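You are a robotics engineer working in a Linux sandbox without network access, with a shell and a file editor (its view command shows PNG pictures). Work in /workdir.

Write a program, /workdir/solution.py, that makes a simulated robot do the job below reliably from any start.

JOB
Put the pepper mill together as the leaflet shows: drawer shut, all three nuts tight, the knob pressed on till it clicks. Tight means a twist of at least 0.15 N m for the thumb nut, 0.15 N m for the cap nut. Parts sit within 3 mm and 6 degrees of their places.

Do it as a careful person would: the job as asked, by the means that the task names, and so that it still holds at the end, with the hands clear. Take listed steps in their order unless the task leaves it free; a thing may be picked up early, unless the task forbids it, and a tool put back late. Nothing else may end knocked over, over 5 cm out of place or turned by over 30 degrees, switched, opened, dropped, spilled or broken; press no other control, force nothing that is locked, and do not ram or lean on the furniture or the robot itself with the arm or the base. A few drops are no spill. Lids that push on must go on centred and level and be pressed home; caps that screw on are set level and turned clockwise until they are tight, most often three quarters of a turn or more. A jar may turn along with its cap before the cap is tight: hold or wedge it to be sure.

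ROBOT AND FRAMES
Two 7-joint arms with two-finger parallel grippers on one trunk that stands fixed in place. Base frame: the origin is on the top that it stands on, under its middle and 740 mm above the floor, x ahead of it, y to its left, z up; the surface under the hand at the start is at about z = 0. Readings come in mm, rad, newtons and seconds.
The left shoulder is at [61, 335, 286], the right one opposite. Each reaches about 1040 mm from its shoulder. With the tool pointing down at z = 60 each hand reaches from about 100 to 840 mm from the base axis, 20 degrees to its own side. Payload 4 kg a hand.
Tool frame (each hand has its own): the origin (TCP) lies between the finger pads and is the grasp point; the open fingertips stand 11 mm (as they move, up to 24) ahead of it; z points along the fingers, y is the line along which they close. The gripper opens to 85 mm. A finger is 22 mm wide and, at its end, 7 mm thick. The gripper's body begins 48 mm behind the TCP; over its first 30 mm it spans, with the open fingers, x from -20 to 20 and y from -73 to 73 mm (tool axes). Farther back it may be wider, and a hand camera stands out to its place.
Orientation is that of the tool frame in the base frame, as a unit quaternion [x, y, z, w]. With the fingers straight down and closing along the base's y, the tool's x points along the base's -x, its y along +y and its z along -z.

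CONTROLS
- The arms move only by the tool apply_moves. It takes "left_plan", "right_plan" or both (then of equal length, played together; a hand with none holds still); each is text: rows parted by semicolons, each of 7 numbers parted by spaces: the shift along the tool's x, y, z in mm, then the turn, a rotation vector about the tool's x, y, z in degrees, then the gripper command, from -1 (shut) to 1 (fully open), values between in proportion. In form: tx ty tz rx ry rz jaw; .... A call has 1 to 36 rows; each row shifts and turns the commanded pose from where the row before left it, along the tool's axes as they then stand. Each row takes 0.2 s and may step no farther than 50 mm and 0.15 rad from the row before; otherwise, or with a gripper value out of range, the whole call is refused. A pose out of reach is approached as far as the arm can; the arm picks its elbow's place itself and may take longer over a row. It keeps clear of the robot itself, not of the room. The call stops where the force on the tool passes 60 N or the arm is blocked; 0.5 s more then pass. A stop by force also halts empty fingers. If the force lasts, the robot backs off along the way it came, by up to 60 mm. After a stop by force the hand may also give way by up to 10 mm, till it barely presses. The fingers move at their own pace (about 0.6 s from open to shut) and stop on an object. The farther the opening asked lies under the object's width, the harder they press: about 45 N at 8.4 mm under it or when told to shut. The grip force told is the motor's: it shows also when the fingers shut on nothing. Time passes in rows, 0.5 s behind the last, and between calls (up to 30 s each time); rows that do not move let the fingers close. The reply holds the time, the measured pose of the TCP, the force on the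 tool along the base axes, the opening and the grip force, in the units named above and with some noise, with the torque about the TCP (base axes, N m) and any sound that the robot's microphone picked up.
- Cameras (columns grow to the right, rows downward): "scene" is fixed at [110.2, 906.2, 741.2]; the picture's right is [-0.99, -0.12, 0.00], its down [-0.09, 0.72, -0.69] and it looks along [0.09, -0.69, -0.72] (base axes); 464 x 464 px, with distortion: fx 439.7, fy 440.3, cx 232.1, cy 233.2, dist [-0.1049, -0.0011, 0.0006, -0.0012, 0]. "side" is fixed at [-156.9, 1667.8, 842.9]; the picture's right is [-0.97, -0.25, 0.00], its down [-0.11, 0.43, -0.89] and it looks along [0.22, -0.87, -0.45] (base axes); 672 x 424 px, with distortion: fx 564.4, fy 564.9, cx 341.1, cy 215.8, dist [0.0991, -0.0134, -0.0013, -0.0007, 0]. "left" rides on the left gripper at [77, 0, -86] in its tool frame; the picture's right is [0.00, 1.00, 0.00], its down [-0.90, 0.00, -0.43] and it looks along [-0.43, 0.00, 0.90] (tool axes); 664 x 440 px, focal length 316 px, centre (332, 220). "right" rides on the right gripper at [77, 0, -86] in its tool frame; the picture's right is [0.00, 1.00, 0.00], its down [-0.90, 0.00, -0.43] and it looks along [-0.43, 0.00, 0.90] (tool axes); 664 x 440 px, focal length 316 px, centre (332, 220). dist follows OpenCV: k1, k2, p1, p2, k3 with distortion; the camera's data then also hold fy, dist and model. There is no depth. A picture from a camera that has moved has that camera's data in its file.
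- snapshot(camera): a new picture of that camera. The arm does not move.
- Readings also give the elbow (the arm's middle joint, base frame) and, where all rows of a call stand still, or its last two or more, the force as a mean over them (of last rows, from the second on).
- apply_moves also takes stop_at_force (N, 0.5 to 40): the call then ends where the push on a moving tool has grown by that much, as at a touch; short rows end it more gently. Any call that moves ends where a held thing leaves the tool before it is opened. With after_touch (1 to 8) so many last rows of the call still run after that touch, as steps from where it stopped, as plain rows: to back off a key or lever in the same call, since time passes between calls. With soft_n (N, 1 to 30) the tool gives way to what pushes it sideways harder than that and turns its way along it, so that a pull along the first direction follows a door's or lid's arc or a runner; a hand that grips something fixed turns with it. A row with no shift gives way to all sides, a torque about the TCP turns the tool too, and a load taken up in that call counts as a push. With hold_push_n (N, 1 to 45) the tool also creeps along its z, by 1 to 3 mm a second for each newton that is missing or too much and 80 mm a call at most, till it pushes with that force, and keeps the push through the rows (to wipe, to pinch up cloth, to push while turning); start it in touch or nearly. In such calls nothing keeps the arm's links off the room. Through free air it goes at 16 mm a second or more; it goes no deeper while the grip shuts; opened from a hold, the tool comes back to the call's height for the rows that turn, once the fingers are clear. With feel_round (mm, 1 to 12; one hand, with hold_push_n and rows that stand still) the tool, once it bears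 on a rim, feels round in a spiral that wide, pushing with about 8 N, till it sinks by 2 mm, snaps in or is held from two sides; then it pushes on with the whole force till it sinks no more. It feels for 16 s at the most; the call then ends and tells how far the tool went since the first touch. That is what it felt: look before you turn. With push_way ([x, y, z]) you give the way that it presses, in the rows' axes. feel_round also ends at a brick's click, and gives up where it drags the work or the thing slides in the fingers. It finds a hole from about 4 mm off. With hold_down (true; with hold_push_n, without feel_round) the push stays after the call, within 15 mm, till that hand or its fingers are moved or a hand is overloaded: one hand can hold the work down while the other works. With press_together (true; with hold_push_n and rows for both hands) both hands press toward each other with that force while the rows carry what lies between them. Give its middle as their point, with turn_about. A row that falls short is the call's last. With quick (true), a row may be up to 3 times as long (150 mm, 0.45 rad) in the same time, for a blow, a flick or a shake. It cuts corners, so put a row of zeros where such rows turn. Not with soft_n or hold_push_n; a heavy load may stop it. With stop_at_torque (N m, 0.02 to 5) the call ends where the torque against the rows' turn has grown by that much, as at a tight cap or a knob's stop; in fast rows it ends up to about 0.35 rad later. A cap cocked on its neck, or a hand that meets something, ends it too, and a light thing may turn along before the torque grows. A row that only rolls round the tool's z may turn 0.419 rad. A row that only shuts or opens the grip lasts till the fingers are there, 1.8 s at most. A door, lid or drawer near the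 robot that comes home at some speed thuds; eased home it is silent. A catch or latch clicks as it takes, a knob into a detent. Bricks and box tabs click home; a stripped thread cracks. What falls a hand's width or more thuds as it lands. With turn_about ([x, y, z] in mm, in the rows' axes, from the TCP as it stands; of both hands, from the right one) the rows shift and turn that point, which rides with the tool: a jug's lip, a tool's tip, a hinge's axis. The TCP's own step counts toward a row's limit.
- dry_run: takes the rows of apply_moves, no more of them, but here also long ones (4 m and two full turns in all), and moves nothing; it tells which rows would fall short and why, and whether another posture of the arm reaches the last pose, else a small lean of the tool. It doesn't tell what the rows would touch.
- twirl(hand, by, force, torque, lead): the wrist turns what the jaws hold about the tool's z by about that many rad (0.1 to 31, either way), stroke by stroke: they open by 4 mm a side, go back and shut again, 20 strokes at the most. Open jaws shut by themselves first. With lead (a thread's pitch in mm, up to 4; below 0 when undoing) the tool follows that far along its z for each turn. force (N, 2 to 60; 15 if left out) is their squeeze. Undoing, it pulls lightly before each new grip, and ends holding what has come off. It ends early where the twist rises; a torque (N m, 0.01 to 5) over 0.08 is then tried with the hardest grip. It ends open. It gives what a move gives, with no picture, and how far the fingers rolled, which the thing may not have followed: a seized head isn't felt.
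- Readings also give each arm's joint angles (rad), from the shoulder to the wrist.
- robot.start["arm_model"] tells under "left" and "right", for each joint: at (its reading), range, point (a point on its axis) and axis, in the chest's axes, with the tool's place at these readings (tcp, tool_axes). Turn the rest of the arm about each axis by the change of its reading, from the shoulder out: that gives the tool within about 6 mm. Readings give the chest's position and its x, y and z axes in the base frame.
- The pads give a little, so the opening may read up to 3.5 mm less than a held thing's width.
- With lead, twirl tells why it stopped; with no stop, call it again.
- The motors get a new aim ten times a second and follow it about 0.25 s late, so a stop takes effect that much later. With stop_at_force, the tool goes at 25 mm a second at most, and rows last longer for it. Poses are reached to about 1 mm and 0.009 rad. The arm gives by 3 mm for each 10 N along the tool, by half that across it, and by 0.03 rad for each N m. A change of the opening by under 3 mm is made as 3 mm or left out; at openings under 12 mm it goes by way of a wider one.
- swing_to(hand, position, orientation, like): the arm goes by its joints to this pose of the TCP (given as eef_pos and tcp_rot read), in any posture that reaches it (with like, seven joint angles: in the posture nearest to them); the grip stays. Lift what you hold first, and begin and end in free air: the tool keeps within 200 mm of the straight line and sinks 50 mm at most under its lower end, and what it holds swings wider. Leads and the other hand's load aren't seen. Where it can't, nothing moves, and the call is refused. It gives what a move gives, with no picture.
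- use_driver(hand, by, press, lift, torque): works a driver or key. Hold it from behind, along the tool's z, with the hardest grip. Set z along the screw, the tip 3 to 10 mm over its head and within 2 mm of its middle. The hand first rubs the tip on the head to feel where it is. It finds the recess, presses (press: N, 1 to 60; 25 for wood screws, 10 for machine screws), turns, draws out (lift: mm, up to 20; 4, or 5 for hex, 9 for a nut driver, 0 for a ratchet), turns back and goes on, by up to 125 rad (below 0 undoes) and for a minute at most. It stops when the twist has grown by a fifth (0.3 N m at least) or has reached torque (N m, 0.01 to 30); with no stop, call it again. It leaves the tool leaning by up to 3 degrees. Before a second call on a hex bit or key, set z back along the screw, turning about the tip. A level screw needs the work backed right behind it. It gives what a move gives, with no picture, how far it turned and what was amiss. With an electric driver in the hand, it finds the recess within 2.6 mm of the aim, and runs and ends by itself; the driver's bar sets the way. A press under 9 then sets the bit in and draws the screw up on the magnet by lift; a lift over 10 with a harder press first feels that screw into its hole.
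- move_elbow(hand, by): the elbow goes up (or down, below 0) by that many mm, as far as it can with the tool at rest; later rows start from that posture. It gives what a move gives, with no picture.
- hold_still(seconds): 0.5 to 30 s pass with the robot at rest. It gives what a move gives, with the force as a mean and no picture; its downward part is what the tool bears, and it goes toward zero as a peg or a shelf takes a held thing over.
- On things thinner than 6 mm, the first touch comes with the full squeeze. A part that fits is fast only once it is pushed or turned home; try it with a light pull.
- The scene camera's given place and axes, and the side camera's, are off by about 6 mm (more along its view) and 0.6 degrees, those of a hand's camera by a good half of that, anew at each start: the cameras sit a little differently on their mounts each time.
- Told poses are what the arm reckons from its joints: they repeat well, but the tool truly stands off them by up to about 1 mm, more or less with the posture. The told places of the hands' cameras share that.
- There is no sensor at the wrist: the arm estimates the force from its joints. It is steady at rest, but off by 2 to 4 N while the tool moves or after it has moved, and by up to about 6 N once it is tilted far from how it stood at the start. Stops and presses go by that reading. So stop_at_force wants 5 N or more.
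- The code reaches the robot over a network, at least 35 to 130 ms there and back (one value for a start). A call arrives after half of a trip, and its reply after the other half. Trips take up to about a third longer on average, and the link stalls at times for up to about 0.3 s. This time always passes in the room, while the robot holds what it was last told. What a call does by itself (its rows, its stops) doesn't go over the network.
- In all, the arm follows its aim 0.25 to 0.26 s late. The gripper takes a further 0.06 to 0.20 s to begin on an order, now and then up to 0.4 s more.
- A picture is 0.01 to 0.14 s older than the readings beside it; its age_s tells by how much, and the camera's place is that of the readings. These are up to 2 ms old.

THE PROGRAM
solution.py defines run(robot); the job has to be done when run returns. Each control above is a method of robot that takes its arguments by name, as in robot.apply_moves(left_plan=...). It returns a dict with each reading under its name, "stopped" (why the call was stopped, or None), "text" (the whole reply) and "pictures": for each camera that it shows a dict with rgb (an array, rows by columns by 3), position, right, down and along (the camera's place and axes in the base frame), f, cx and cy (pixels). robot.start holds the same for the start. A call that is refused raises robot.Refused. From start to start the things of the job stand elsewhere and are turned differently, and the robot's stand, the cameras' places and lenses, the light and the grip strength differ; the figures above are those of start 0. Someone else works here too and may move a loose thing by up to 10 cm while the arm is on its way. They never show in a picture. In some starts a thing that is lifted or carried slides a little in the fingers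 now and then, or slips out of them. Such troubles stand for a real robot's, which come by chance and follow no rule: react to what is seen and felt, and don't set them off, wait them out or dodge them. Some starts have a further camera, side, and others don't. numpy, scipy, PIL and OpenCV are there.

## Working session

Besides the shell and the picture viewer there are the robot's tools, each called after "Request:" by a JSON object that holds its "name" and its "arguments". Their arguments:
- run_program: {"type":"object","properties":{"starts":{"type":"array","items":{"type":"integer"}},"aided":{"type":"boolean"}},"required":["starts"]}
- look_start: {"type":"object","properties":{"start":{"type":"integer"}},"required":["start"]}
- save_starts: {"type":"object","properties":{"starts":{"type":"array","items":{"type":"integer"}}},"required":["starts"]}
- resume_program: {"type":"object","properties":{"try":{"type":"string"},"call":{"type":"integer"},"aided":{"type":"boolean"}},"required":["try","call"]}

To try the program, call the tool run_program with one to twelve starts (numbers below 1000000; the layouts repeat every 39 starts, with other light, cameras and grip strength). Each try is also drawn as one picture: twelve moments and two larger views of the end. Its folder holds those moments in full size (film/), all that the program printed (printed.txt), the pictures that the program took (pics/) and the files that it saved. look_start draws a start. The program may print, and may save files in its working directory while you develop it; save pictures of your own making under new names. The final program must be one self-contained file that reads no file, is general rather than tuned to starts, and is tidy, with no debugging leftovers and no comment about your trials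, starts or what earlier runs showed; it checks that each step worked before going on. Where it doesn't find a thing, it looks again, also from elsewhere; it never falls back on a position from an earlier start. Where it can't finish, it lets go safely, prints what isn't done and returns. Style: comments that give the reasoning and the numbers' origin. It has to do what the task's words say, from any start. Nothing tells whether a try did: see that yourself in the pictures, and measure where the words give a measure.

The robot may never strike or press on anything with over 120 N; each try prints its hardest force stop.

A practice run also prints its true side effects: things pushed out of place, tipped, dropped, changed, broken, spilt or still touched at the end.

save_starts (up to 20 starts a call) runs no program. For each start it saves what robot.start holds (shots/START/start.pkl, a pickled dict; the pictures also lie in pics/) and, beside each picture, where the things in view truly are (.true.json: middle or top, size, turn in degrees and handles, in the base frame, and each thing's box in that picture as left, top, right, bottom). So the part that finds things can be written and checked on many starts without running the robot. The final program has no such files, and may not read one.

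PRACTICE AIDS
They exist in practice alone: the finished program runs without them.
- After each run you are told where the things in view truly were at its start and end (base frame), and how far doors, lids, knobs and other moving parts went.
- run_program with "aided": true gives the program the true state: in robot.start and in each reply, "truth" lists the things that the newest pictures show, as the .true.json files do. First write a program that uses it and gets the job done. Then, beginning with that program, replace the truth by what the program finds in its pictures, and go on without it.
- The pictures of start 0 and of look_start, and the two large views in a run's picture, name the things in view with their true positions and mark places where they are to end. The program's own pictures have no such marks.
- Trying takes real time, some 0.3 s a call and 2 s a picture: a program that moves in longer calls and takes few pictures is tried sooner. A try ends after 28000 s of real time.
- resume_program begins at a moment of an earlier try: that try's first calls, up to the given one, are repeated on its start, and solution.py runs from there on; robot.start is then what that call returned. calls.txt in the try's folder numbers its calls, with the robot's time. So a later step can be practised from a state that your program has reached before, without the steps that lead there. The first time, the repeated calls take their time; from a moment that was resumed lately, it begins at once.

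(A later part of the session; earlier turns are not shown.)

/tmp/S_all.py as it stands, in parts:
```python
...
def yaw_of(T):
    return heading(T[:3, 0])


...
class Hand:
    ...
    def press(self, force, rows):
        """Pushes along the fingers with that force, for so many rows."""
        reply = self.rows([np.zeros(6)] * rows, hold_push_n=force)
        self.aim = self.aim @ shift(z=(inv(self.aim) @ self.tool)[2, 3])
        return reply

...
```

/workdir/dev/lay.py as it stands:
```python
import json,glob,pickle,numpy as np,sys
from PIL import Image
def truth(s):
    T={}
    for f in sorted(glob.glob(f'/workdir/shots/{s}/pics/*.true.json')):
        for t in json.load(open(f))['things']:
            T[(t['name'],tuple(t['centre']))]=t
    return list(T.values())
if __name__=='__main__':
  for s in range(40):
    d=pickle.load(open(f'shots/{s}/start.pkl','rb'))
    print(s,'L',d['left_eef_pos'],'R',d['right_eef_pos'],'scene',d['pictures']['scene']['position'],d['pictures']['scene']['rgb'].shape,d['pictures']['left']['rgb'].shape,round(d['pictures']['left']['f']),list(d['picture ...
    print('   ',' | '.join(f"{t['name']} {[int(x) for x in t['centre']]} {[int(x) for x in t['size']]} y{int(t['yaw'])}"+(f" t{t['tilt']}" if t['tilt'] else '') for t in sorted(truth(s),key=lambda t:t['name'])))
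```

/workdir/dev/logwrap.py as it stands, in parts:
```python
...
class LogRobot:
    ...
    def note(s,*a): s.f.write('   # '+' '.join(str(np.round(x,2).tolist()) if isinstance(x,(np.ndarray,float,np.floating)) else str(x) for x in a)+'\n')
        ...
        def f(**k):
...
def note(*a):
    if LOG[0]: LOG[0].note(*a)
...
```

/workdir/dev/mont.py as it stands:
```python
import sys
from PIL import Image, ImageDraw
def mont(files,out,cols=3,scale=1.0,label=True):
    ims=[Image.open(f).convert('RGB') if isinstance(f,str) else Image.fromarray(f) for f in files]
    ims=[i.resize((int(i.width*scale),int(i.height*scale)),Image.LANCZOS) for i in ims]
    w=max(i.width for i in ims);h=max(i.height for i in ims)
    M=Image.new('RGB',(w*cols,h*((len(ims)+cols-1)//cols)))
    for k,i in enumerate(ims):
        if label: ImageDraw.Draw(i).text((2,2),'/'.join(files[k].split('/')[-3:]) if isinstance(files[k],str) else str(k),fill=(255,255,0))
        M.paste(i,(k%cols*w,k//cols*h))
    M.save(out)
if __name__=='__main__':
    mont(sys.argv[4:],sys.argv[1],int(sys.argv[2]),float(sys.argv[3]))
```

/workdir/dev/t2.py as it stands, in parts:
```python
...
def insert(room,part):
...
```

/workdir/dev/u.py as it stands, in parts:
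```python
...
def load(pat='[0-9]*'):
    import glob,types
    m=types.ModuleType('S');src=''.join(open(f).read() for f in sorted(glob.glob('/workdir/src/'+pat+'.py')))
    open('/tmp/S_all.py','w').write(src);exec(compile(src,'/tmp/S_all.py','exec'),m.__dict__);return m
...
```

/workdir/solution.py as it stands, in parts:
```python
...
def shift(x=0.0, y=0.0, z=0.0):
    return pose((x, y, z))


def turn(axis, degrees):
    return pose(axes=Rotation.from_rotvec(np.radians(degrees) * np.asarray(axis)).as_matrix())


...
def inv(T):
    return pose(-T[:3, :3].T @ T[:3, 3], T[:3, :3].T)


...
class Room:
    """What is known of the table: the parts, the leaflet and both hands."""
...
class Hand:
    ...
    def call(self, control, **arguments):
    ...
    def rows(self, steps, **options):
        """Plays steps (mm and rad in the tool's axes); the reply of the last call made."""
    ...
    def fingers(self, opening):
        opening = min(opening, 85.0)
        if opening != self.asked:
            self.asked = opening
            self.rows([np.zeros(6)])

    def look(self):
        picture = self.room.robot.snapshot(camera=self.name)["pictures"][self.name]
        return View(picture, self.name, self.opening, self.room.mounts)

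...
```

```bash
cd /workdir && cat > dev/t4.py <<'E'
def main(L):
    room=L.room=Room(L);hand=room.hands[1]
    def rep(tag):
        hand.look();T=L.truth
        note(tag,[(t['name'][:9],t['centre'],t['yaw'],t['tilt']) for t in T if t['name'] in('mill case','bridge bar') or t['name']=='thumb nut' and t['centre'][2]>50])
    def roll(a,n,dz=0,**o):
        r=hand.rows([np.r_[0,0,dz/n,0,0,a/n]]*n,**o)
        hand.aim=hand.aim@shift(z=dz)@turn(Z,np.degrees(a) if not r['stopped'] else yaw_of(inv(hand.aim)@hand.tool));return r
    hand.asked=0;mid=hand.aim.copy()
    at=lambda:np.radians(yaw_of(inv(mid)@hand.aim))
    hand.fingers(31);rep('0')
    for i in range(22):
        roll(-1.05-at(),6);hand.fingers(18.5)
        roll(2.1,6,0.33,stop_at_torque=0.3)
        hand.fingers(31)
        if i%3==2 or i>15: rep(i)
    for push in (0,25):
        roll(-.6-at(),6);hand.fingers(0)
        if push: hand.press(push,12)
        for i in range(8):
            roll(.08,2,**(dict(hold_push_n=push) if push else {}))
        hand.call('hold_still',seconds=.5);hand.call('hold_still',seconds=2);hand.fingers(31);hand.call('hold_still',seconds=.5);rep(('push',push))
    for tq in (.2,.3,.4,.6):
        roll(-.6-at(),6);hand.fingers(0);roll(.6,15,stop_at_torque=tq);hand.call('hold_still',seconds=.5);hand.fingers(31);hand.call('hold_still',seconds=.5);rep(('tq',tq))
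    for tq in (.2,.35,.6):
        roll(-at(),6);hand.call('twirl',hand='right',by=1.0,force=20,torque=tq,lead=1);hand.aim=hand.tool;rep(('tw',tq))
E
cat src/*.py dev/logwrap.py dev/t4.py > solution.py; python -c "import solution"; sed -n 138,146p runs/006_start25/calls.txt | cut -c1-150
```

```text
138 248.2 s apply_moves
139 249.2 s apply_moves
140 251.3 s apply_moves
141 251.4 s snapshot
142 252.8 s apply_moves
143 304.3 s twirl
144 304.4 s snapshot
145 370.1 s twirl
146 370.2 s snapshot
```

Request:
{"name": "resume_program", "arguments": {"try": "006_start25", "call": 142, "aided": true}}

```text
start 25: the program ran to its end; ended at 517 s after 190 calls; force stops 0; side effects: mill shaft is still touched; picture: runs/008_start25/film.png
truly, at the start (base frame, mm): mill case middle [222.0, -45.0, 61.0], turned -92.0 degrees; mill drawer middle [500.0, 175.0, 20.0], turned -98.0 degrees; ring burr middle [453.0, -404.0, 11.0], turned -49.0 degrees; burr shaft middle [339.0, -117.0, 46.0], turned -179.0 degrees; hopper middle [326.0, -320.0, 15.0], turned 165.0 degrees; bridge bar middle [315.0, 269.0, 5.0], turned -37.0 degrees; spacer sleeve middle [208.0, 107.0, 9.0], turned 34.0 degrees; crank middle [438.0, -260.0, 12.0], turned -17.0 degrees; thumb nut middle [465.0, -118.0, 7.0], turned -144.0 degrees; thumb nut middle [367.0, -8.0, 7.0], turned -170.0 degrees; cap nut middle [202.0, -178.0, 10.0], turned -101.0 degrees; wooden knob middle [298.0, -482.0, 15.0], turned 123.0 degrees; leaflet middle [622.0, -186.0, 133.0], turned -87.0 degrees
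truly, at the end (base frame, mm): mill case middle [213.0, -6.0, 61.0], turned -97.0 degrees; mill drawer middle [500.0, 175.0, 20.0], turned -98.0 degrees; ring burr middle [213.0, -6.0, 69.0], turned 60.0 degrees; burr shaft middle [213.0, -5.0, 102.0], turned -178.0 degrees; hopper middle [213.0, -7.0, 85.0], turned -114.0 degrees; bridge bar middle [214.0, -6.0, 105.0], turned -97.0 degrees; spacer sleeve middle [208.0, 107.0, 9.0], turned 34.0 degrees; crank middle [438.0, -260.0, 12.0], turned -17.0 degrees; thumb nut middle [207.0, -51.0, 118.0], turned 2.0 degrees; thumb nut middle [367.0, -8.0, 7.0], turned -170.0 degrees; cap nut middle [202.0, -178.0, 10.0], turned -101.0 degrees; wooden knob middle [298.0, -482.0, 15.0], turned 123.0 degrees; leaflet middle [622.0, -186.0, 133.0], turned -87.0 degrees
```

```bash
cd /workdir; grep -v snap runs/008_start25/log.txt | sed -e "s/apply r //; s/'stop_at_torque'/tq/; s/mill case/C/; s/bridge ba/B/; s/thumb nut/N/" | cut -c1-170 | (head -22; echo ...; tail -n 95)
```

```text
1 255s [214.2, -101.3, 144.3] yaw85.5 tilt0.1 F[1.6, -0.5, -0.4] Tz0.02 w31.0 q3=-0.02 q7=0.52 
2 256s [214.3, -101.2, 144.3] yaw85.5 tilt0.1 F[1.8, -0.6, -0.3] Tz0.02 w31.0 q3=-0.02 q7=0.52 
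   # 0 [('C', [218.0, -55.0, 61.0], -94.0, 0), ('B', [218.0, -56.0, 114.0], -94.0, 8), ('N', [215.0, -101.0, 123.0], -95.0, 0)]
4 257s [213.9, -102.2, 142.3] yaw145.4 tilt0.3 F[2.0, 0.5, -1.7] Tz0.00 w31.0 q3=-0.24 q7=1.47 
5 258s [214.2, -101.9, 142.3] yaw145.6 tilt0.3 F[1.7, 0.0, -1.8] Tz0.01 w21.6 q3=-0.24 q7=1.47 
6 261s {tq: 0.3}[213.5, -102.0, 142.0] yaw25.1 tilt0.1 F[1.0, -1.0, 4.8] Tz-0.02 w21.6 q3=1.29 q7=0.11 
7 262s [213.5, -102.1, 142.0] yaw24.7 tilt0.2 F[2.2, -0.3, -0.5] Tz-0.03 w31.3 q3=1.29 q7=0.10 
8 264s [214.6, -102.1, 141.9] yaw145.7 tilt0.3 F[-0.3, -0.3, -0.4] Tz0.01 w31.3 q3=-0.22 q7=1.50 
9 265s [214.5, -103.0, 141.8] yaw145.4 tilt0.2 F[0.6, -1.3, -0.3] Tz-0.07 w22.0 q3=-0.22 q7=1.50 
10 268s {tq: 0.3}[213.5, -102.6, 141.6] yaw25.1 tilt0.1 F[1.2, -3.1, 3.1] Tz-0.08 w22.0 q3=1.29 q7=0.11 
11 270s [213.5, -102.6, 141.6] yaw25.0 tilt0.1 F[2.8, -0.5, -0.5] Tz-0.07 w31.7 q3=1.29 q7=0.11 
12 272s [214.3, -102.4, 141.1] yaw145.9 tilt0.3 F[2.4, -2.3, 0.0] Tz-0.05 w31.7 q3=-0.21 q7=1.49 
13 273s [214.2, -102.7, 141.0] yaw145.8 tilt0.4 F[2.2, -3.2, 0.6] Tz-0.04 w21.6 q3=-0.21 q7=1.49 
14 275s {tq: 0.3}[213.2, -102.4, 140.5] yaw24.7 tilt0.2 F[0.5, -2.5, -0.1] Tz0.17 w21.6 q3=1.29 q7=0.12 
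15 276s [214.8, -102.2, 140.6] yaw25.2 tilt0.2 F[0.5, 0.2, -0.8] Tz0.16 w31.3 q3=1.28 q7=0.13 
16 277s [214.7, -102.2, 140.7] yaw25.3 tilt0.2 F[0.4, 0.3, -0.9] Tz0.17 w31.3 q3=1.28 q7=0.13 
   # 2 [('C', [218.0, -56.0, 61.0], -95.0, 0), ('B', [218.0, -57.0, 114.0], -95.0, 8), ('N', [214.0, -102.0, 122.0], -95.0, 0)]
18 279s [214.8, -102.3, 141.1] yaw145.8 tilt0.5 F[0.7, -1.0, 0.1] Tz-0.05 w31.3 q3=-0.22 q7=1.48 
19 280s [214.6, -103.1, 139.9] yaw145.7 tilt0.2 F[1.8, -2.1, 0.6] Tz-0.07 w21.6 q3=-0.22 q7=1.49 
20 284s {tq: 0.3}[213.2, -103.0, 139.4] yaw25.2 tilt0.2 F[1.1, -3.6, -1.0] Tz-0.02 w21.6 q3=1.29 q7=0.14 
21 284s [214.0, -102.0, 139.7] yaw25.2 tilt0.1 F[1.2, -0.7, -1.2] Tz0.01 w31.0 q3=1.29 q7=0.14 
22 287s [214.3, -102.7, 139.7] yaw145.8 tilt0.0 F[1.6, 0.7, -1.1] Tz0.00 w31.0 q3=-0.21 q7=1.49 
...
97 397s [214.5, -102.6, 132.0] yaw145.6 tilt0.2 F[3.7, -0.9, -0.7] Tz0.08 w18.7 q3=0.11 q7=1.62 
98 399s {tq: 0.3}[212.2, -103.4, 131.1] yaw25.0 tilt0.1 F[0.3, -6.4, 4.2] Tz0.06 w18.0 q3=1.59 q7=0.51 
99 401s [210.4, -104.5, 131.4] yaw24.4 tilt0.2 F[3.3, -5.0, 0.0] Tz0.02 w31.0 q3=1.60 q7=0.50 
100 402s [210.5, -104.5, 131.4] yaw24.4 tilt0.2 F[3.3, -5.1, 0.1] Tz0.02 w31.0 q3=1.60 q7=0.50 
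   # 19 [('C', [214.0, -24.0, 61.0], -90.0, 0), ('B', [214.0, -24.0, 110.0], -89.0, 7), ('N', [214.0, -70.0, 119.0], 4.0, 0)]
102 404s [215.5, -103.9, 130.7] yaw145.8 tilt0.3 F[3.5, -3.7, -1.7] Tz-0.26 w31.0 q3=0.11 q7=1.62 
103 405s [214.5, -102.1, 130.8] yaw145.4 tilt0.3 F[-0.2, -0.7, -1.7] Tz-0.21 w18.7 q3=0.11 q7=1.62 
104 408s {tq: 0.3}[214.5, -103.3, 130.8] yaw25.2 tilt0.2 F[1.0, -5.3, 1.0] Tz0.02 w18.4 q3=1.59 q7=0.52 
105 410s [214.5, -105.4, 131.0] yaw24.7 tilt0.4 F[2.1, -4.6, -0.4] Tz0.00 w30.2 q3=1.59 q7=0.51 
106 411s [214.4, -105.4, 130.9] yaw24.7 tilt0.3 F[2.0, -4.6, -0.8] Tz0.00 w30.2 q3=1.59 q7=0.51 
   # 20 [('C', [209.0, -23.0, 61.0], -94.0, 0), ('B', [209.0, -22.0, 105.0], -95.0, 0), ('N', [206.0, -68.0, 119.0], 35.0, 0)]
108 413s [214.6, -103.0, 130.3] yaw145.6 tilt0.0 F[0.2, -2.2, -1.3] Tz-0.10 w31.0 q3=0.10 q7=1.62 
109 414s [214.9, -102.7, 130.4] yaw145.4 tilt0.0 F[0.3, -2.0, -1.6] Tz-0.07 w18.7 q3=0.10 q7=1.62 
110 416s {tq: 0.3}[214.0, -101.6, 129.8] yaw24.8 tilt0.1 F[-0.7, 0.2, -0.1] Tz0.03 w18.7 q3=1.58 q7=0.51 
111 417s [214.4, -103.5, 129.9] yaw25.3 tilt0.1 F[0.6, -3.7, 0.9] Tz0.05 w29.9 q3=1.58 q7=0.52 
112 418s [214.4, -103.5, 129.9] yaw25.3 tilt0.1 F[0.4, -3.7, 1.0] Tz0.04 w29.9 q3=1.58 q7=0.52 
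   # 21 [('C', [207.0, -21.0, 61.0], -97.0, 0), ('B', [207.0, -20.0, 105.0], -98.0, 0), ('N', [201.0, -67.0, 118.0], 13.0, 0)]
114 420s [213.7, -102.4, 129.6] yaw120.1 tilt0.3 F[0.5, 0.1, -0.7] Tz-0.03 w31.0 q3=0.70 q7=1.45 
115 421s [214.1, -102.5, 130.1] yaw119.9 tilt0.3 F[0.9, -0.3, -0.7] Tz-0.05 w0.0 q3=0.70 q7=1.45 
116 422s [214.4, -102.7, 130.0] yaw115.2 tilt0.3 F[1.6, 0.5, -0.2] Tz-0.09 w0.0 q3=0.72 q7=1.38 
117 423s [214.3, -102.6, 129.9] yaw110.7 tilt0.3 F[2.8, 0.2, -0.1] Tz-0.03 w0.0 q3=0.73 q7=1.31 
118 424s [214.7, -102.7, 130.0] yaw106.3 tilt0.2 F[1.6, 0.7, -0.8] Tz-0.01 w0.0 q3=0.75 q7=1.24 
119 425s [214.6, -102.6, 129.9] yaw101.6 tilt0.2 F[2.2, -0.3, -0.7] Tz0.03 w0.0 q3=0.76 q7=1.17 
120 426s [214.8, -102.6, 129.9] yaw97.0 tilt0.2 F[1.7, -0.7, -1.1] Tz0.01 w0.0 q3=0.78 q7=1.10 
121 427s [213.7, -102.4, 129.9] yaw92.4 tilt0.3 F[1.8, -1.1, -1.9] Tz0.01 w0.0 q3=0.80 q7=1.03 
122 428s [214.4, -102.6, 130.0] yaw87.6 tilt0.2 F[2.5, -0.8, -1.3] Tz-0.06 w0.0 q3=0.85 q7=0.98 
123 429s [214.1, -102.6, 129.9] yaw83.1 tilt0.2 F[2.9, -1.5, -1.4] Tz-0.01 w0.0 q3=0.87 q7=0.91 
124 430s hold_ r {'seconds': 0.5}[214.1, -102.5, 130.0] yaw83.2 tilt0.2 F[2.7, -1.3, -1.3] Tz-0.01 w0.0 q3=0.87 q7=0.91 
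125 433s hold_ r {'seconds': 2}[214.1, -102.5, 130.0] yaw83.2 tilt0.2 F[2.7, -1.3, -1.5] Tz-0.01 w0.0 q3=0.87 q7=0.91 
126 434s [214.1, -102.5, 129.9] yaw83.2 tilt0.2 F[2.9, -1.6, -1.6] Tz-0.01 w31.0 q3=0.87 q7=0.91 
127 435s hold_ r {'seconds': 0.5}[214.1, -102.5, 129.9] yaw83.2 tilt0.2 F[2.7, -1.4, -1.8] Tz-0.01 w31.0 q3=0.87 q7=0.91 
128 436s [214.1, -102.5, 129.9] yaw83.2 tilt0.2 F[2.8, -1.5, -1.7] Tz-0.01 w31.0 q3=0.87 q7=0.91 
   # ('push', 0) [('C', [206.0, -21.0, 61.0], -98.0, 0), ('B', [206.0, -21.0, 105.0], -99.0, 0), ('N', [200.0, -67.0, 118.0], 2.0, 0)]
130 438s [214.6, -102.0, 130.3] yaw119.7 tilt0.1 F[1.7, -1.4, -2.9] Tz-0.18 w31.0 q3=0.71 q7=1.45 
131 439s [214.5, -102.2, 130.1] yaw119.7 tilt0.1 F[1.4, -1.5, -2.8] Tz-0.15 w0.0 q3=0.71 q7=1.45 
132 442s {'hold_push_n': 25}[213.8, -102.2, 60.0] yaw119.7 tilt0.3 F[0.5, -0.9, 0.6] Tz-0.01 w0.0 q3=0.46 q7=1.70 
133 443s {'hold_push_n': 25}[213.8, -102.2, 49.0] yaw115.3 tilt0.1 F[0.8, -2.0, 3.1] Tz0.10 w0.0 q3=0.42 q7=1.69 
134 444s {'hold_push_n': 25}[213.4, -100.3, 48.2] yaw111.0 tilt1.5 F[-5.2, 0.0, 22.8] Tz0.09 w0.0 q3=0.40 q7=1.65 
135 445s {'hold_push_n': 25}[212.7, -98.8, 48.4] yaw106.8 tilt1.5 F[-9.0, 1.5, 27.2] Tz0.08 w0.0 q3=0.42 q7=1.60 
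136 446s {'hold_push_n': 25}[212.2, -97.8, 48.3] yaw102.7 tilt1.8 F[-9.2, 5.2, 25.7] Tz0.09 w0.0 q3=0.43 q7=1.55 
137 447s {'hold_push_n': 25}[212.3, -96.2, 48.4] yaw98.6 tilt2.1 F[-9.3, 7.1, 21.2] Tz0.71 w0.0 q3=0.45 q7=1.49 
138 448s {'hold_push_n': 25}[211.5, -95.7, 48.5] yaw94.2 tilt2.4 F[-11.3, 6.7, 23.0] Tz0.77 w0.0 q3=0.45 q7=1.45 
139 449s {'hold_push_n': 25}[212.7, -95.8, 49.1] yaw89.4 tilt3.1 F[-10.3, 5.5, 24.9] Tz0.71 w0.0 q3=0.45 q7=1.41 
140 450s {'hold_push_n': 25}[213.0, -96.2, 49.7] yaw85.3 tilt3.4 F[-8.9, 5.0, 25.4] Tz0.82 w0.0 q3=0.46 q7=1.36 
141 451s hold_ r {'seconds': 0.5}[212.9, -96.2, 49.7] yaw85.3 tilt3.3 F[-9.0, 5.0, 25.4] Tz0.82 w0.0 q3=0.46 q7=1.36 
142 454s hold_ r {'seconds': 2}[212.8, -96.4, 49.6] yaw85.3 tilt3.3 F[-9.0, 5.0, 25.1] Tz0.82 w0.0 q3=0.46 q7=1.36 
143 455s [212.8, -96.5, 49.8] yaw84.8 tilt3.2 F[-9.1, 4.5, 24.7] Tz0.91 w31.0 q3=0.46 q7=1.36 
144 456s hold_ r {'seconds': 0.5}[212.8, -96.5, 49.7] yaw84.8 tilt3.2 F[-9.0, 4.2, 24.6] Tz0.90 w31.0 q3=0.46 q7=1.36 
145 457s [212.8, -96.5, 49.7] yaw84.8 tilt3.2 F[-9.3, 4.2, 24.5] Tz0.90 w31.0 q3=0.46 q7=1.36 
   # ('push', 25) [('C', [221.0, -20.0, 67.0], -103.0, 7), ('B', [227.0, -22.0, 111.0], -103.0, 9), ('N', [218.0, -66.0, 124.0], -3.0, 7)]
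147 459s [214.6, -105.6, 39.6] yaw119.1 tilt0.6 F[4.1, -8.0, 1.8] Tz-0.39 w31.0 q3=0.28 q7=1.72 
148 460s [214.1, -102.8, 38.5] yaw120.0 tilt0.3 F[2.3, -2.0, -0.7] Tz0.07 w0.0 q3=0.29 q7=1.72 
149 463s {tq: 0.2}[210.6, -102.6, 39.0] yaw95.8 tilt0.8 F[0.0, -1.1, -1.3] Tz-0.02 w0.0 q3=0.42 q7=1.45 !! stopped in row 13 (right hand): the torque grew by the amount a
150 464s hold_ r {'seconds': 0.5}[210.8, -102.2, 39.0] yaw95.7 tilt0.8 F[-0.5, -0.7, -1.1] Tz0.03 w0.0 q3=0.42 q7=1.45 
151 466s [210.8, -102.7, 39.1] yaw95.7 tilt0.8 F[-1.2, -1.0, -1.9] Tz0.11 w31.0 q3=0.42 q7=1.45 
152 467s hold_ r {'seconds': 0.5}[210.9, -102.5, 39.1] yaw95.7 tilt0.8 F[-1.4, -0.8, -1.6] Tz0.10 w31.0 q3=0.42 q7=1.45 
153 467s [210.9, -102.5, 39.1] yaw95.7 tilt0.8 F[-1.4, -0.7, -1.8] Tz0.10 w31.0 q3=0.42 q7=1.45 
   # ('tq', 0.2) [('C', [213.0, -6.0, 61.0], -98.0, 0), ('B', [214.0, -7.0, 105.0], -98.0, 0), ('N', [207.0, -52.0, 118.0], 2.0, 0)]
155 469s [212.1, -104.6, 39.8] yaw118.6 tilt0.6 F[3.2, -4.8, 0.6] Tz-0.47 w31.0 q3=0.30 q7=1.69 
156 471s [211.5, -101.7, 39.7] yaw119.1 tilt0.6 F[1.3, -1.0, -1.0] Tz0.02 w0.0 q3=0.30 q7=1.69 
157 474s {tq: 0.3}[208.5, -102.2, 39.8] yaw92.6 tilt1.3 F[-1.0, -1.7, -0.9] Tz0.34 w0.0 q3=0.42 q7=1.41 !! stopped in row 14 (right hand): the torque grew by the amount a
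158 475s hold_ r {'seconds': 0.5}[208.8, -102.2, 39.8] yaw92.6 tilt1.3 F[-1.1, -1.5, -1.3] Tz0.36 w0.0 q3=0.42 q7=1.41 
159 476s [208.7, -102.3, 40.3] yaw92.8 tilt1.3 F[-1.0, -1.1, -1.5] Tz0.21 w31.0 q3=0.43 q7=1.40 
160 477s hold_ r {'seconds': 0.5}[208.6, -102.4, 40.3] yaw92.6 tilt1.3 F[-0.9, -1.0, -1.4] Tz0.19 w31.0 q3=0.43 q7=1.40 
161 478s [208.6, -102.5, 40.3] yaw92.6 tilt1.3 F[-0.9, -1.1, -1.4] Tz0.20 w31.0 q3=0.43 q7=1.41 
   # ('tq', 0.3) [('C', [213.0, -6.0, 61.0], -97.0, 0), ('B', [214.0, -6.0, 105.0], -97.0, 0), ('N', [207.0, -52.0, 118.0], 2.0, 0)]
163 480s [209.1, -103.9, 40.1] yaw119.5 tilt0.9 F[1.6, -4.3, -1.5] Tz-0.25 w31.0 q3=0.29 q7=1.68 
164 481s [208.9, -102.2, 40.1] yaw119.5 tilt0.9 F[1.6, -1.3, -0.7] Tz0.04 w0.0 q3=0.29 q7=1.68 
165 485s {tq: 0.4}[206.7, -102.1, 40.5] yaw91.3 tilt1.6 F[-0.9, -1.4, -0.5] Tz0.06 w0.0 q3=0.44 q7=1.36 !! stopped in row 14 (right hand): the torque grew by the amount a
166 486s hold_ r {'seconds': 0.5}[206.6, -102.1, 40.4] yaw91.1 tilt1.6 F[-0.5, -1.1, -0.3] Tz0.06 w0.0 q3=0.44 q7=1.36 
167 487s [206.1, -102.3, 40.7] yaw91.1 tilt1.3 F[-1.3, -1.5, -0.3] Tz0.24 w31.0 q3=0.45 q7=1.36 
168 488s hold_ r {'seconds': 0.5}[206.2, -102.3, 40.7] yaw91.1 tilt1.3 F[-1.3, -1.3, -0.2] Tz0.24 w31.0 q3=0.45 q7=1.36 
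169 489s [206.2, -102.3, 40.7] yaw91.1 tilt1.3 F[-1.2, -1.3, -0.1] Tz0.25 w31.0 q3=0.45 q7=1.36 
   # ('tq', 0.4) [('C', [213.0, -6.0, 61.0], -97.0, 0), ('B', [214.0, -6.0, 105.0], -97.0, 0), ('N', [207.0, -51.0, 118.0], 2.0, 0)]
171 491s [207.3, -103.5, 40.5] yaw119.3 tilt0.9 F[2.9, -5.1, 0.6] Tz-0.30 w31.0 q3=0.29 q7=1.66 
172 492s [206.8, -102.2, 40.2] yaw119.3 tilt1.0 F[2.0, -1.7, -0.6] Tz-0.20 w0.0 q3=0.29 q7=1.66 
173 496s {tq: 0.6}[204.2, -101.7, 40.3] yaw89.4 tilt1.9 F[0.0, -2.2, -2.6] Tz0.37 w0.0 q3=0.44 q7=1.32 !! stopped in row 15 (right hand): the torque grew by the amount as
174 497s hold_ r {'seconds': 0.5}[204.2, -101.7, 40.4] yaw89.4 tilt1.9 F[0.1, -2.1, -2.7] Tz0.38 w0.0 q3=0.44 q7=1.32 
175 498s [204.5, -101.4, 40.1] yaw89.4 tilt2.1 F[-0.5, -1.6, -2.3] Tz0.36 w31.0 q3=0.43 q7=1.33 
176 499s hold_ r {'seconds': 0.5}[204.5, -101.4, 40.1] yaw89.4 tilt2.1 F[-0.5, -2.0, -2.3] Tz0.36 w31.0 q3=0.43 q7=1.33 
177 500s [204.5, -101.4, 40.1] yaw89.4 tilt2.1 F[-0.7, -2.0, -2.3] Tz0.37 w31.0 q3=0.43 q7=1.33 
   # ('tq', 0.6) [('C', [213.0, -6.0, 61.0], -97.0, 0), ('B', [214.0, -6.0, 105.0], -97.0, 0), ('N', [207.0, -51.0, 118.0], 2.0, 0)]
179 502s [203.7, -101.4, 41.7] yaw85.9 tilt1.9 F[-1.9, -2.6, -1.7] Tz0.26 w31.0 q3=0.45 q7=1.28 
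180 504s twirl r {'by': 1.0, 'force': 20, 'torque': 0.2, 'lead': 1}[202.6, -101.9, 41.5] yaw86.7 tilt3.2 F[1.4, -2.2, -2.0] Tz-0.14 w0.0 q3=0.46 q7=1.27 !! fingers rolled
181 505s [202.6, -101.9, 41.5] yaw86.7 tilt3.3 F[1.4, -2.0, -1.9] Tz-0.14 w31.0 q3=0.46 q7=1.27 
   # ('tw', 0.2) [('C', [213.0, -6.0, 61.0], -97.0, 0), ('B', [214.0, -6.0, 105.0], -97.0, 0), ('N', [207.0, -51.0, 118.0], 2.0, 0)]
183 507s [202.6, -101.9, 41.6] yaw85.7 tilt3.3 F[1.3, -2.2, -1.7] Tz-0.11 w31.0 q3=0.46 q7=1.25 
184 510s twirl r {'by': 1.0, 'force': 20, 'torque': 0.35, 'lead': 1}[202.6, -101.9, 41.6] yaw85.7 tilt3.3 F[1.4, -2.0, -1.8] Tz-0.12 w0.0 q3=0.46 q7=1.25 !! fingers rolle
185 511s [202.6, -101.9, 41.6] yaw85.7 tilt3.3 F[1.3, -2.0, -1.9] Tz-0.12 w31.0 q3=0.46 q7=1.26 
   # ('tw', 0.35) [('C', [213.0, -6.0, 61.0], -97.0, 0), ('B', [214.0, -6.0, 105.0], -97.0, 0), ('N', [207.0, -51.0, 118.0], 2.0, 0)]
187 513s [202.5, -101.9, 41.7] yaw85.3 tilt3.4 F[1.1, -2.0, -1.8] Tz-0.07 w31.0 q3=0.46 q7=1.25 
188 516s twirl r {'by': 1.0, 'force': 20, 'torque': 0.6, 'lead': 1}[202.5, -101.5, 41.2] yaw85.3 tilt3.5 F[1.7, -2.2, -1.6] Tz-0.07 w0.0 q3=0.46 q7=1.25 !! fingers rolled
189 517s [202.5, -101.5, 41.3] yaw85.2 tilt3.5 F[1.9, -2.2, -1.8] Tz-0.07 w31.0 q3=0.46 q7=1.25 
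   # ('tw', 0.6) [('C', [213.0, -6.0, 61.0], -97.0, 0), ('B', [214.0, -6.0, 105.0], -97.0, 0), ('N', [207.0, -51.0, 118.0], 2.0, 0)]
   # real 650.32 cpu 2.37
```

```bash
cd /workdir && grep -v snap runs/008_start25/log.txt | sed -e "s/apply r //; s/'stop_at_torque'/tq/; s/mill case/C/; s/bridge ba/B/; s/thumb nut/N/; s/ q3.*q7=[-0-9.]*//" | cut -c1-130 | sed -n 23,96p | grep -E "tq|#"
```

```text
24 290s {tq: 0.3}[213.8, -102.7, 139.5] yaw24.7 tilt0.3 F[1.0, -3.3, -1.2] Tz0.01 w22.0 
28 296s {tq: 0.3}[213.5, -102.9, 139.0] yaw25.0 tilt0.2 F[1.6, -1.7, -0.3] Tz0.10 w21.6 
   # 5 [('C', [218.0, -57.0, 61.0], -95.0, 0), ('B', [218.0, -57.0, 114.0], -95.0, 8), ('N', [214.0, -103.0, 121.0], -94.0, 0)]
34 304s {tq: 0.3}[213.5, -103.2, 138.7] yaw25.4 tilt0.1 F[0.8, -4.2, 2.1] Tz0.19 w21.6 
38 311s {tq: 0.3}[212.7, -103.1, 138.3] yaw25.3 tilt0.1 F[-0.2, -4.9, 4.0] Tz-0.01 w22.0 
42 318s {tq: 0.3}[212.5, -103.7, 138.0] yaw25.5 tilt0.6 F[-2.2, -1.3, 4.4] Tz-0.06 w22.0 
   # 8 [('C', [218.0, -57.0, 61.0], -95.0, 0), ('B', [218.0, -58.0, 114.0], -95.0, 9), ('N', [213.0, -103.0, 120.0], -89.0, 0)]
48 325s {tq: 0.3}[209.9, -103.6, 138.0] yaw26.2 tilt0.7 F[-8.6, -1.3, 11.0] Tz0.17 w21.6 
52 332s {tq: 0.3}[210.5, -104.4, 137.8] yaw26.0 tilt0.7 F[-4.9, -5.6, 9.7] Tz0.09 w22.0 
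56 340s {tq: 0.3}[209.9, -103.2, 137.1] yaw26.1 tilt0.6 F[-5.8, -2.7, 10.9] Tz0.06 w21.6 
   # 11 [('C', [215.0, -55.0, 61.0], -90.0, 0), ('B', [215.0, -55.0, 113.0], -89.0, 10), ('N', [215.0, -101.0, 119.0], -49.0, 0)]
62 348s {tq: 0.3}[210.5, -103.6, 136.8] yaw26.1 tilt0.7 F[-5.1, -3.1, 8.9] Tz-0.10 w21.6 
66 355s {tq: 0.3}[210.5, -104.0, 136.5] yaw26.2 tilt0.6 F[-7.9, -4.3, 12.8] Tz0.22 w21.6 
70 362s {tq: 0.3}[212.2, -105.0, 132.4] yaw25.4 tilt0.4 F[-1.2, -6.0, 1.0] Tz0.00 w18.0 
   # 14 [('C', [218.0, -32.0, 61.0], -86.0, 0), ('B', [217.0, -32.0, 112.0], -86.0, 10), ('N', [221.0, -78.0, 119.0], 115.0, 0)]
76 370s {tq: 0.3}[214.2, -103.0, 133.2] yaw76.7 tilt0.1 F[2.2, -0.8, -1.6] Tz-0.07 w18.7 !! stopped in row 4 (right hand): the tor
80 376s {tq: 0.3}[212.3, -104.1, 132.9] yaw25.0 tilt0.3 F[-2.0, -6.5, 4.3] Tz0.05 w18.4 
   # 16 [('C', [215.0, -26.0, 61.0], -89.0, 0), ('B', [215.0, -26.0, 112.0], -88.0, 8), ('N', [216.0, -72.0, 119.0], 96.0, 0)]
86 383s {tq: 0.3}[212.6, -103.0, 132.5] yaw25.2 tilt0.2 F[-3.0, -5.3, 1.9] Tz0.07 w18.0 
   # 17 [('C', [215.0, -24.0, 61.0], -89.0, 0), ('B', [214.0, -24.0, 111.0], -89.0, 8), ('N', [216.0, -70.0, 119.0], 71.0, 0)]
92 391s {tq: 0.3}[213.3, -102.7, 132.2] yaw25.0 tilt0.2 F[-1.0, -4.4, 1.0] Tz0.23 w18.0 
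   # 18 [('C', [215.0, -24.0, 61.0], -89.0, 0), ('B', [214.0, -24.0, 111.0], -88.0, 7), ('N', [216.0, -69.0, 119.0], 41.0, 0)]
```

```bash
cd /workdir && cat > /tmp/v1.py <<'E'
import sys,glob;sys.path.insert(0,'/workdir/dev')
from u import *
F=sorted(glob.glob('/workdir/runs/008_start25/v/*.pkl'))[:9];print([f[-8:-4] for f in F])
mont([pickle.load(open(f,'rb'))['rgb'][60:360,182:482] for f in F],'/workdir/pics/m.png',5,0.9)
E
python /tmp/v1.py
```

```text
['0003', '0017', '0031', '0045', '0059', '0073', '0083', '0089', '0095']
```

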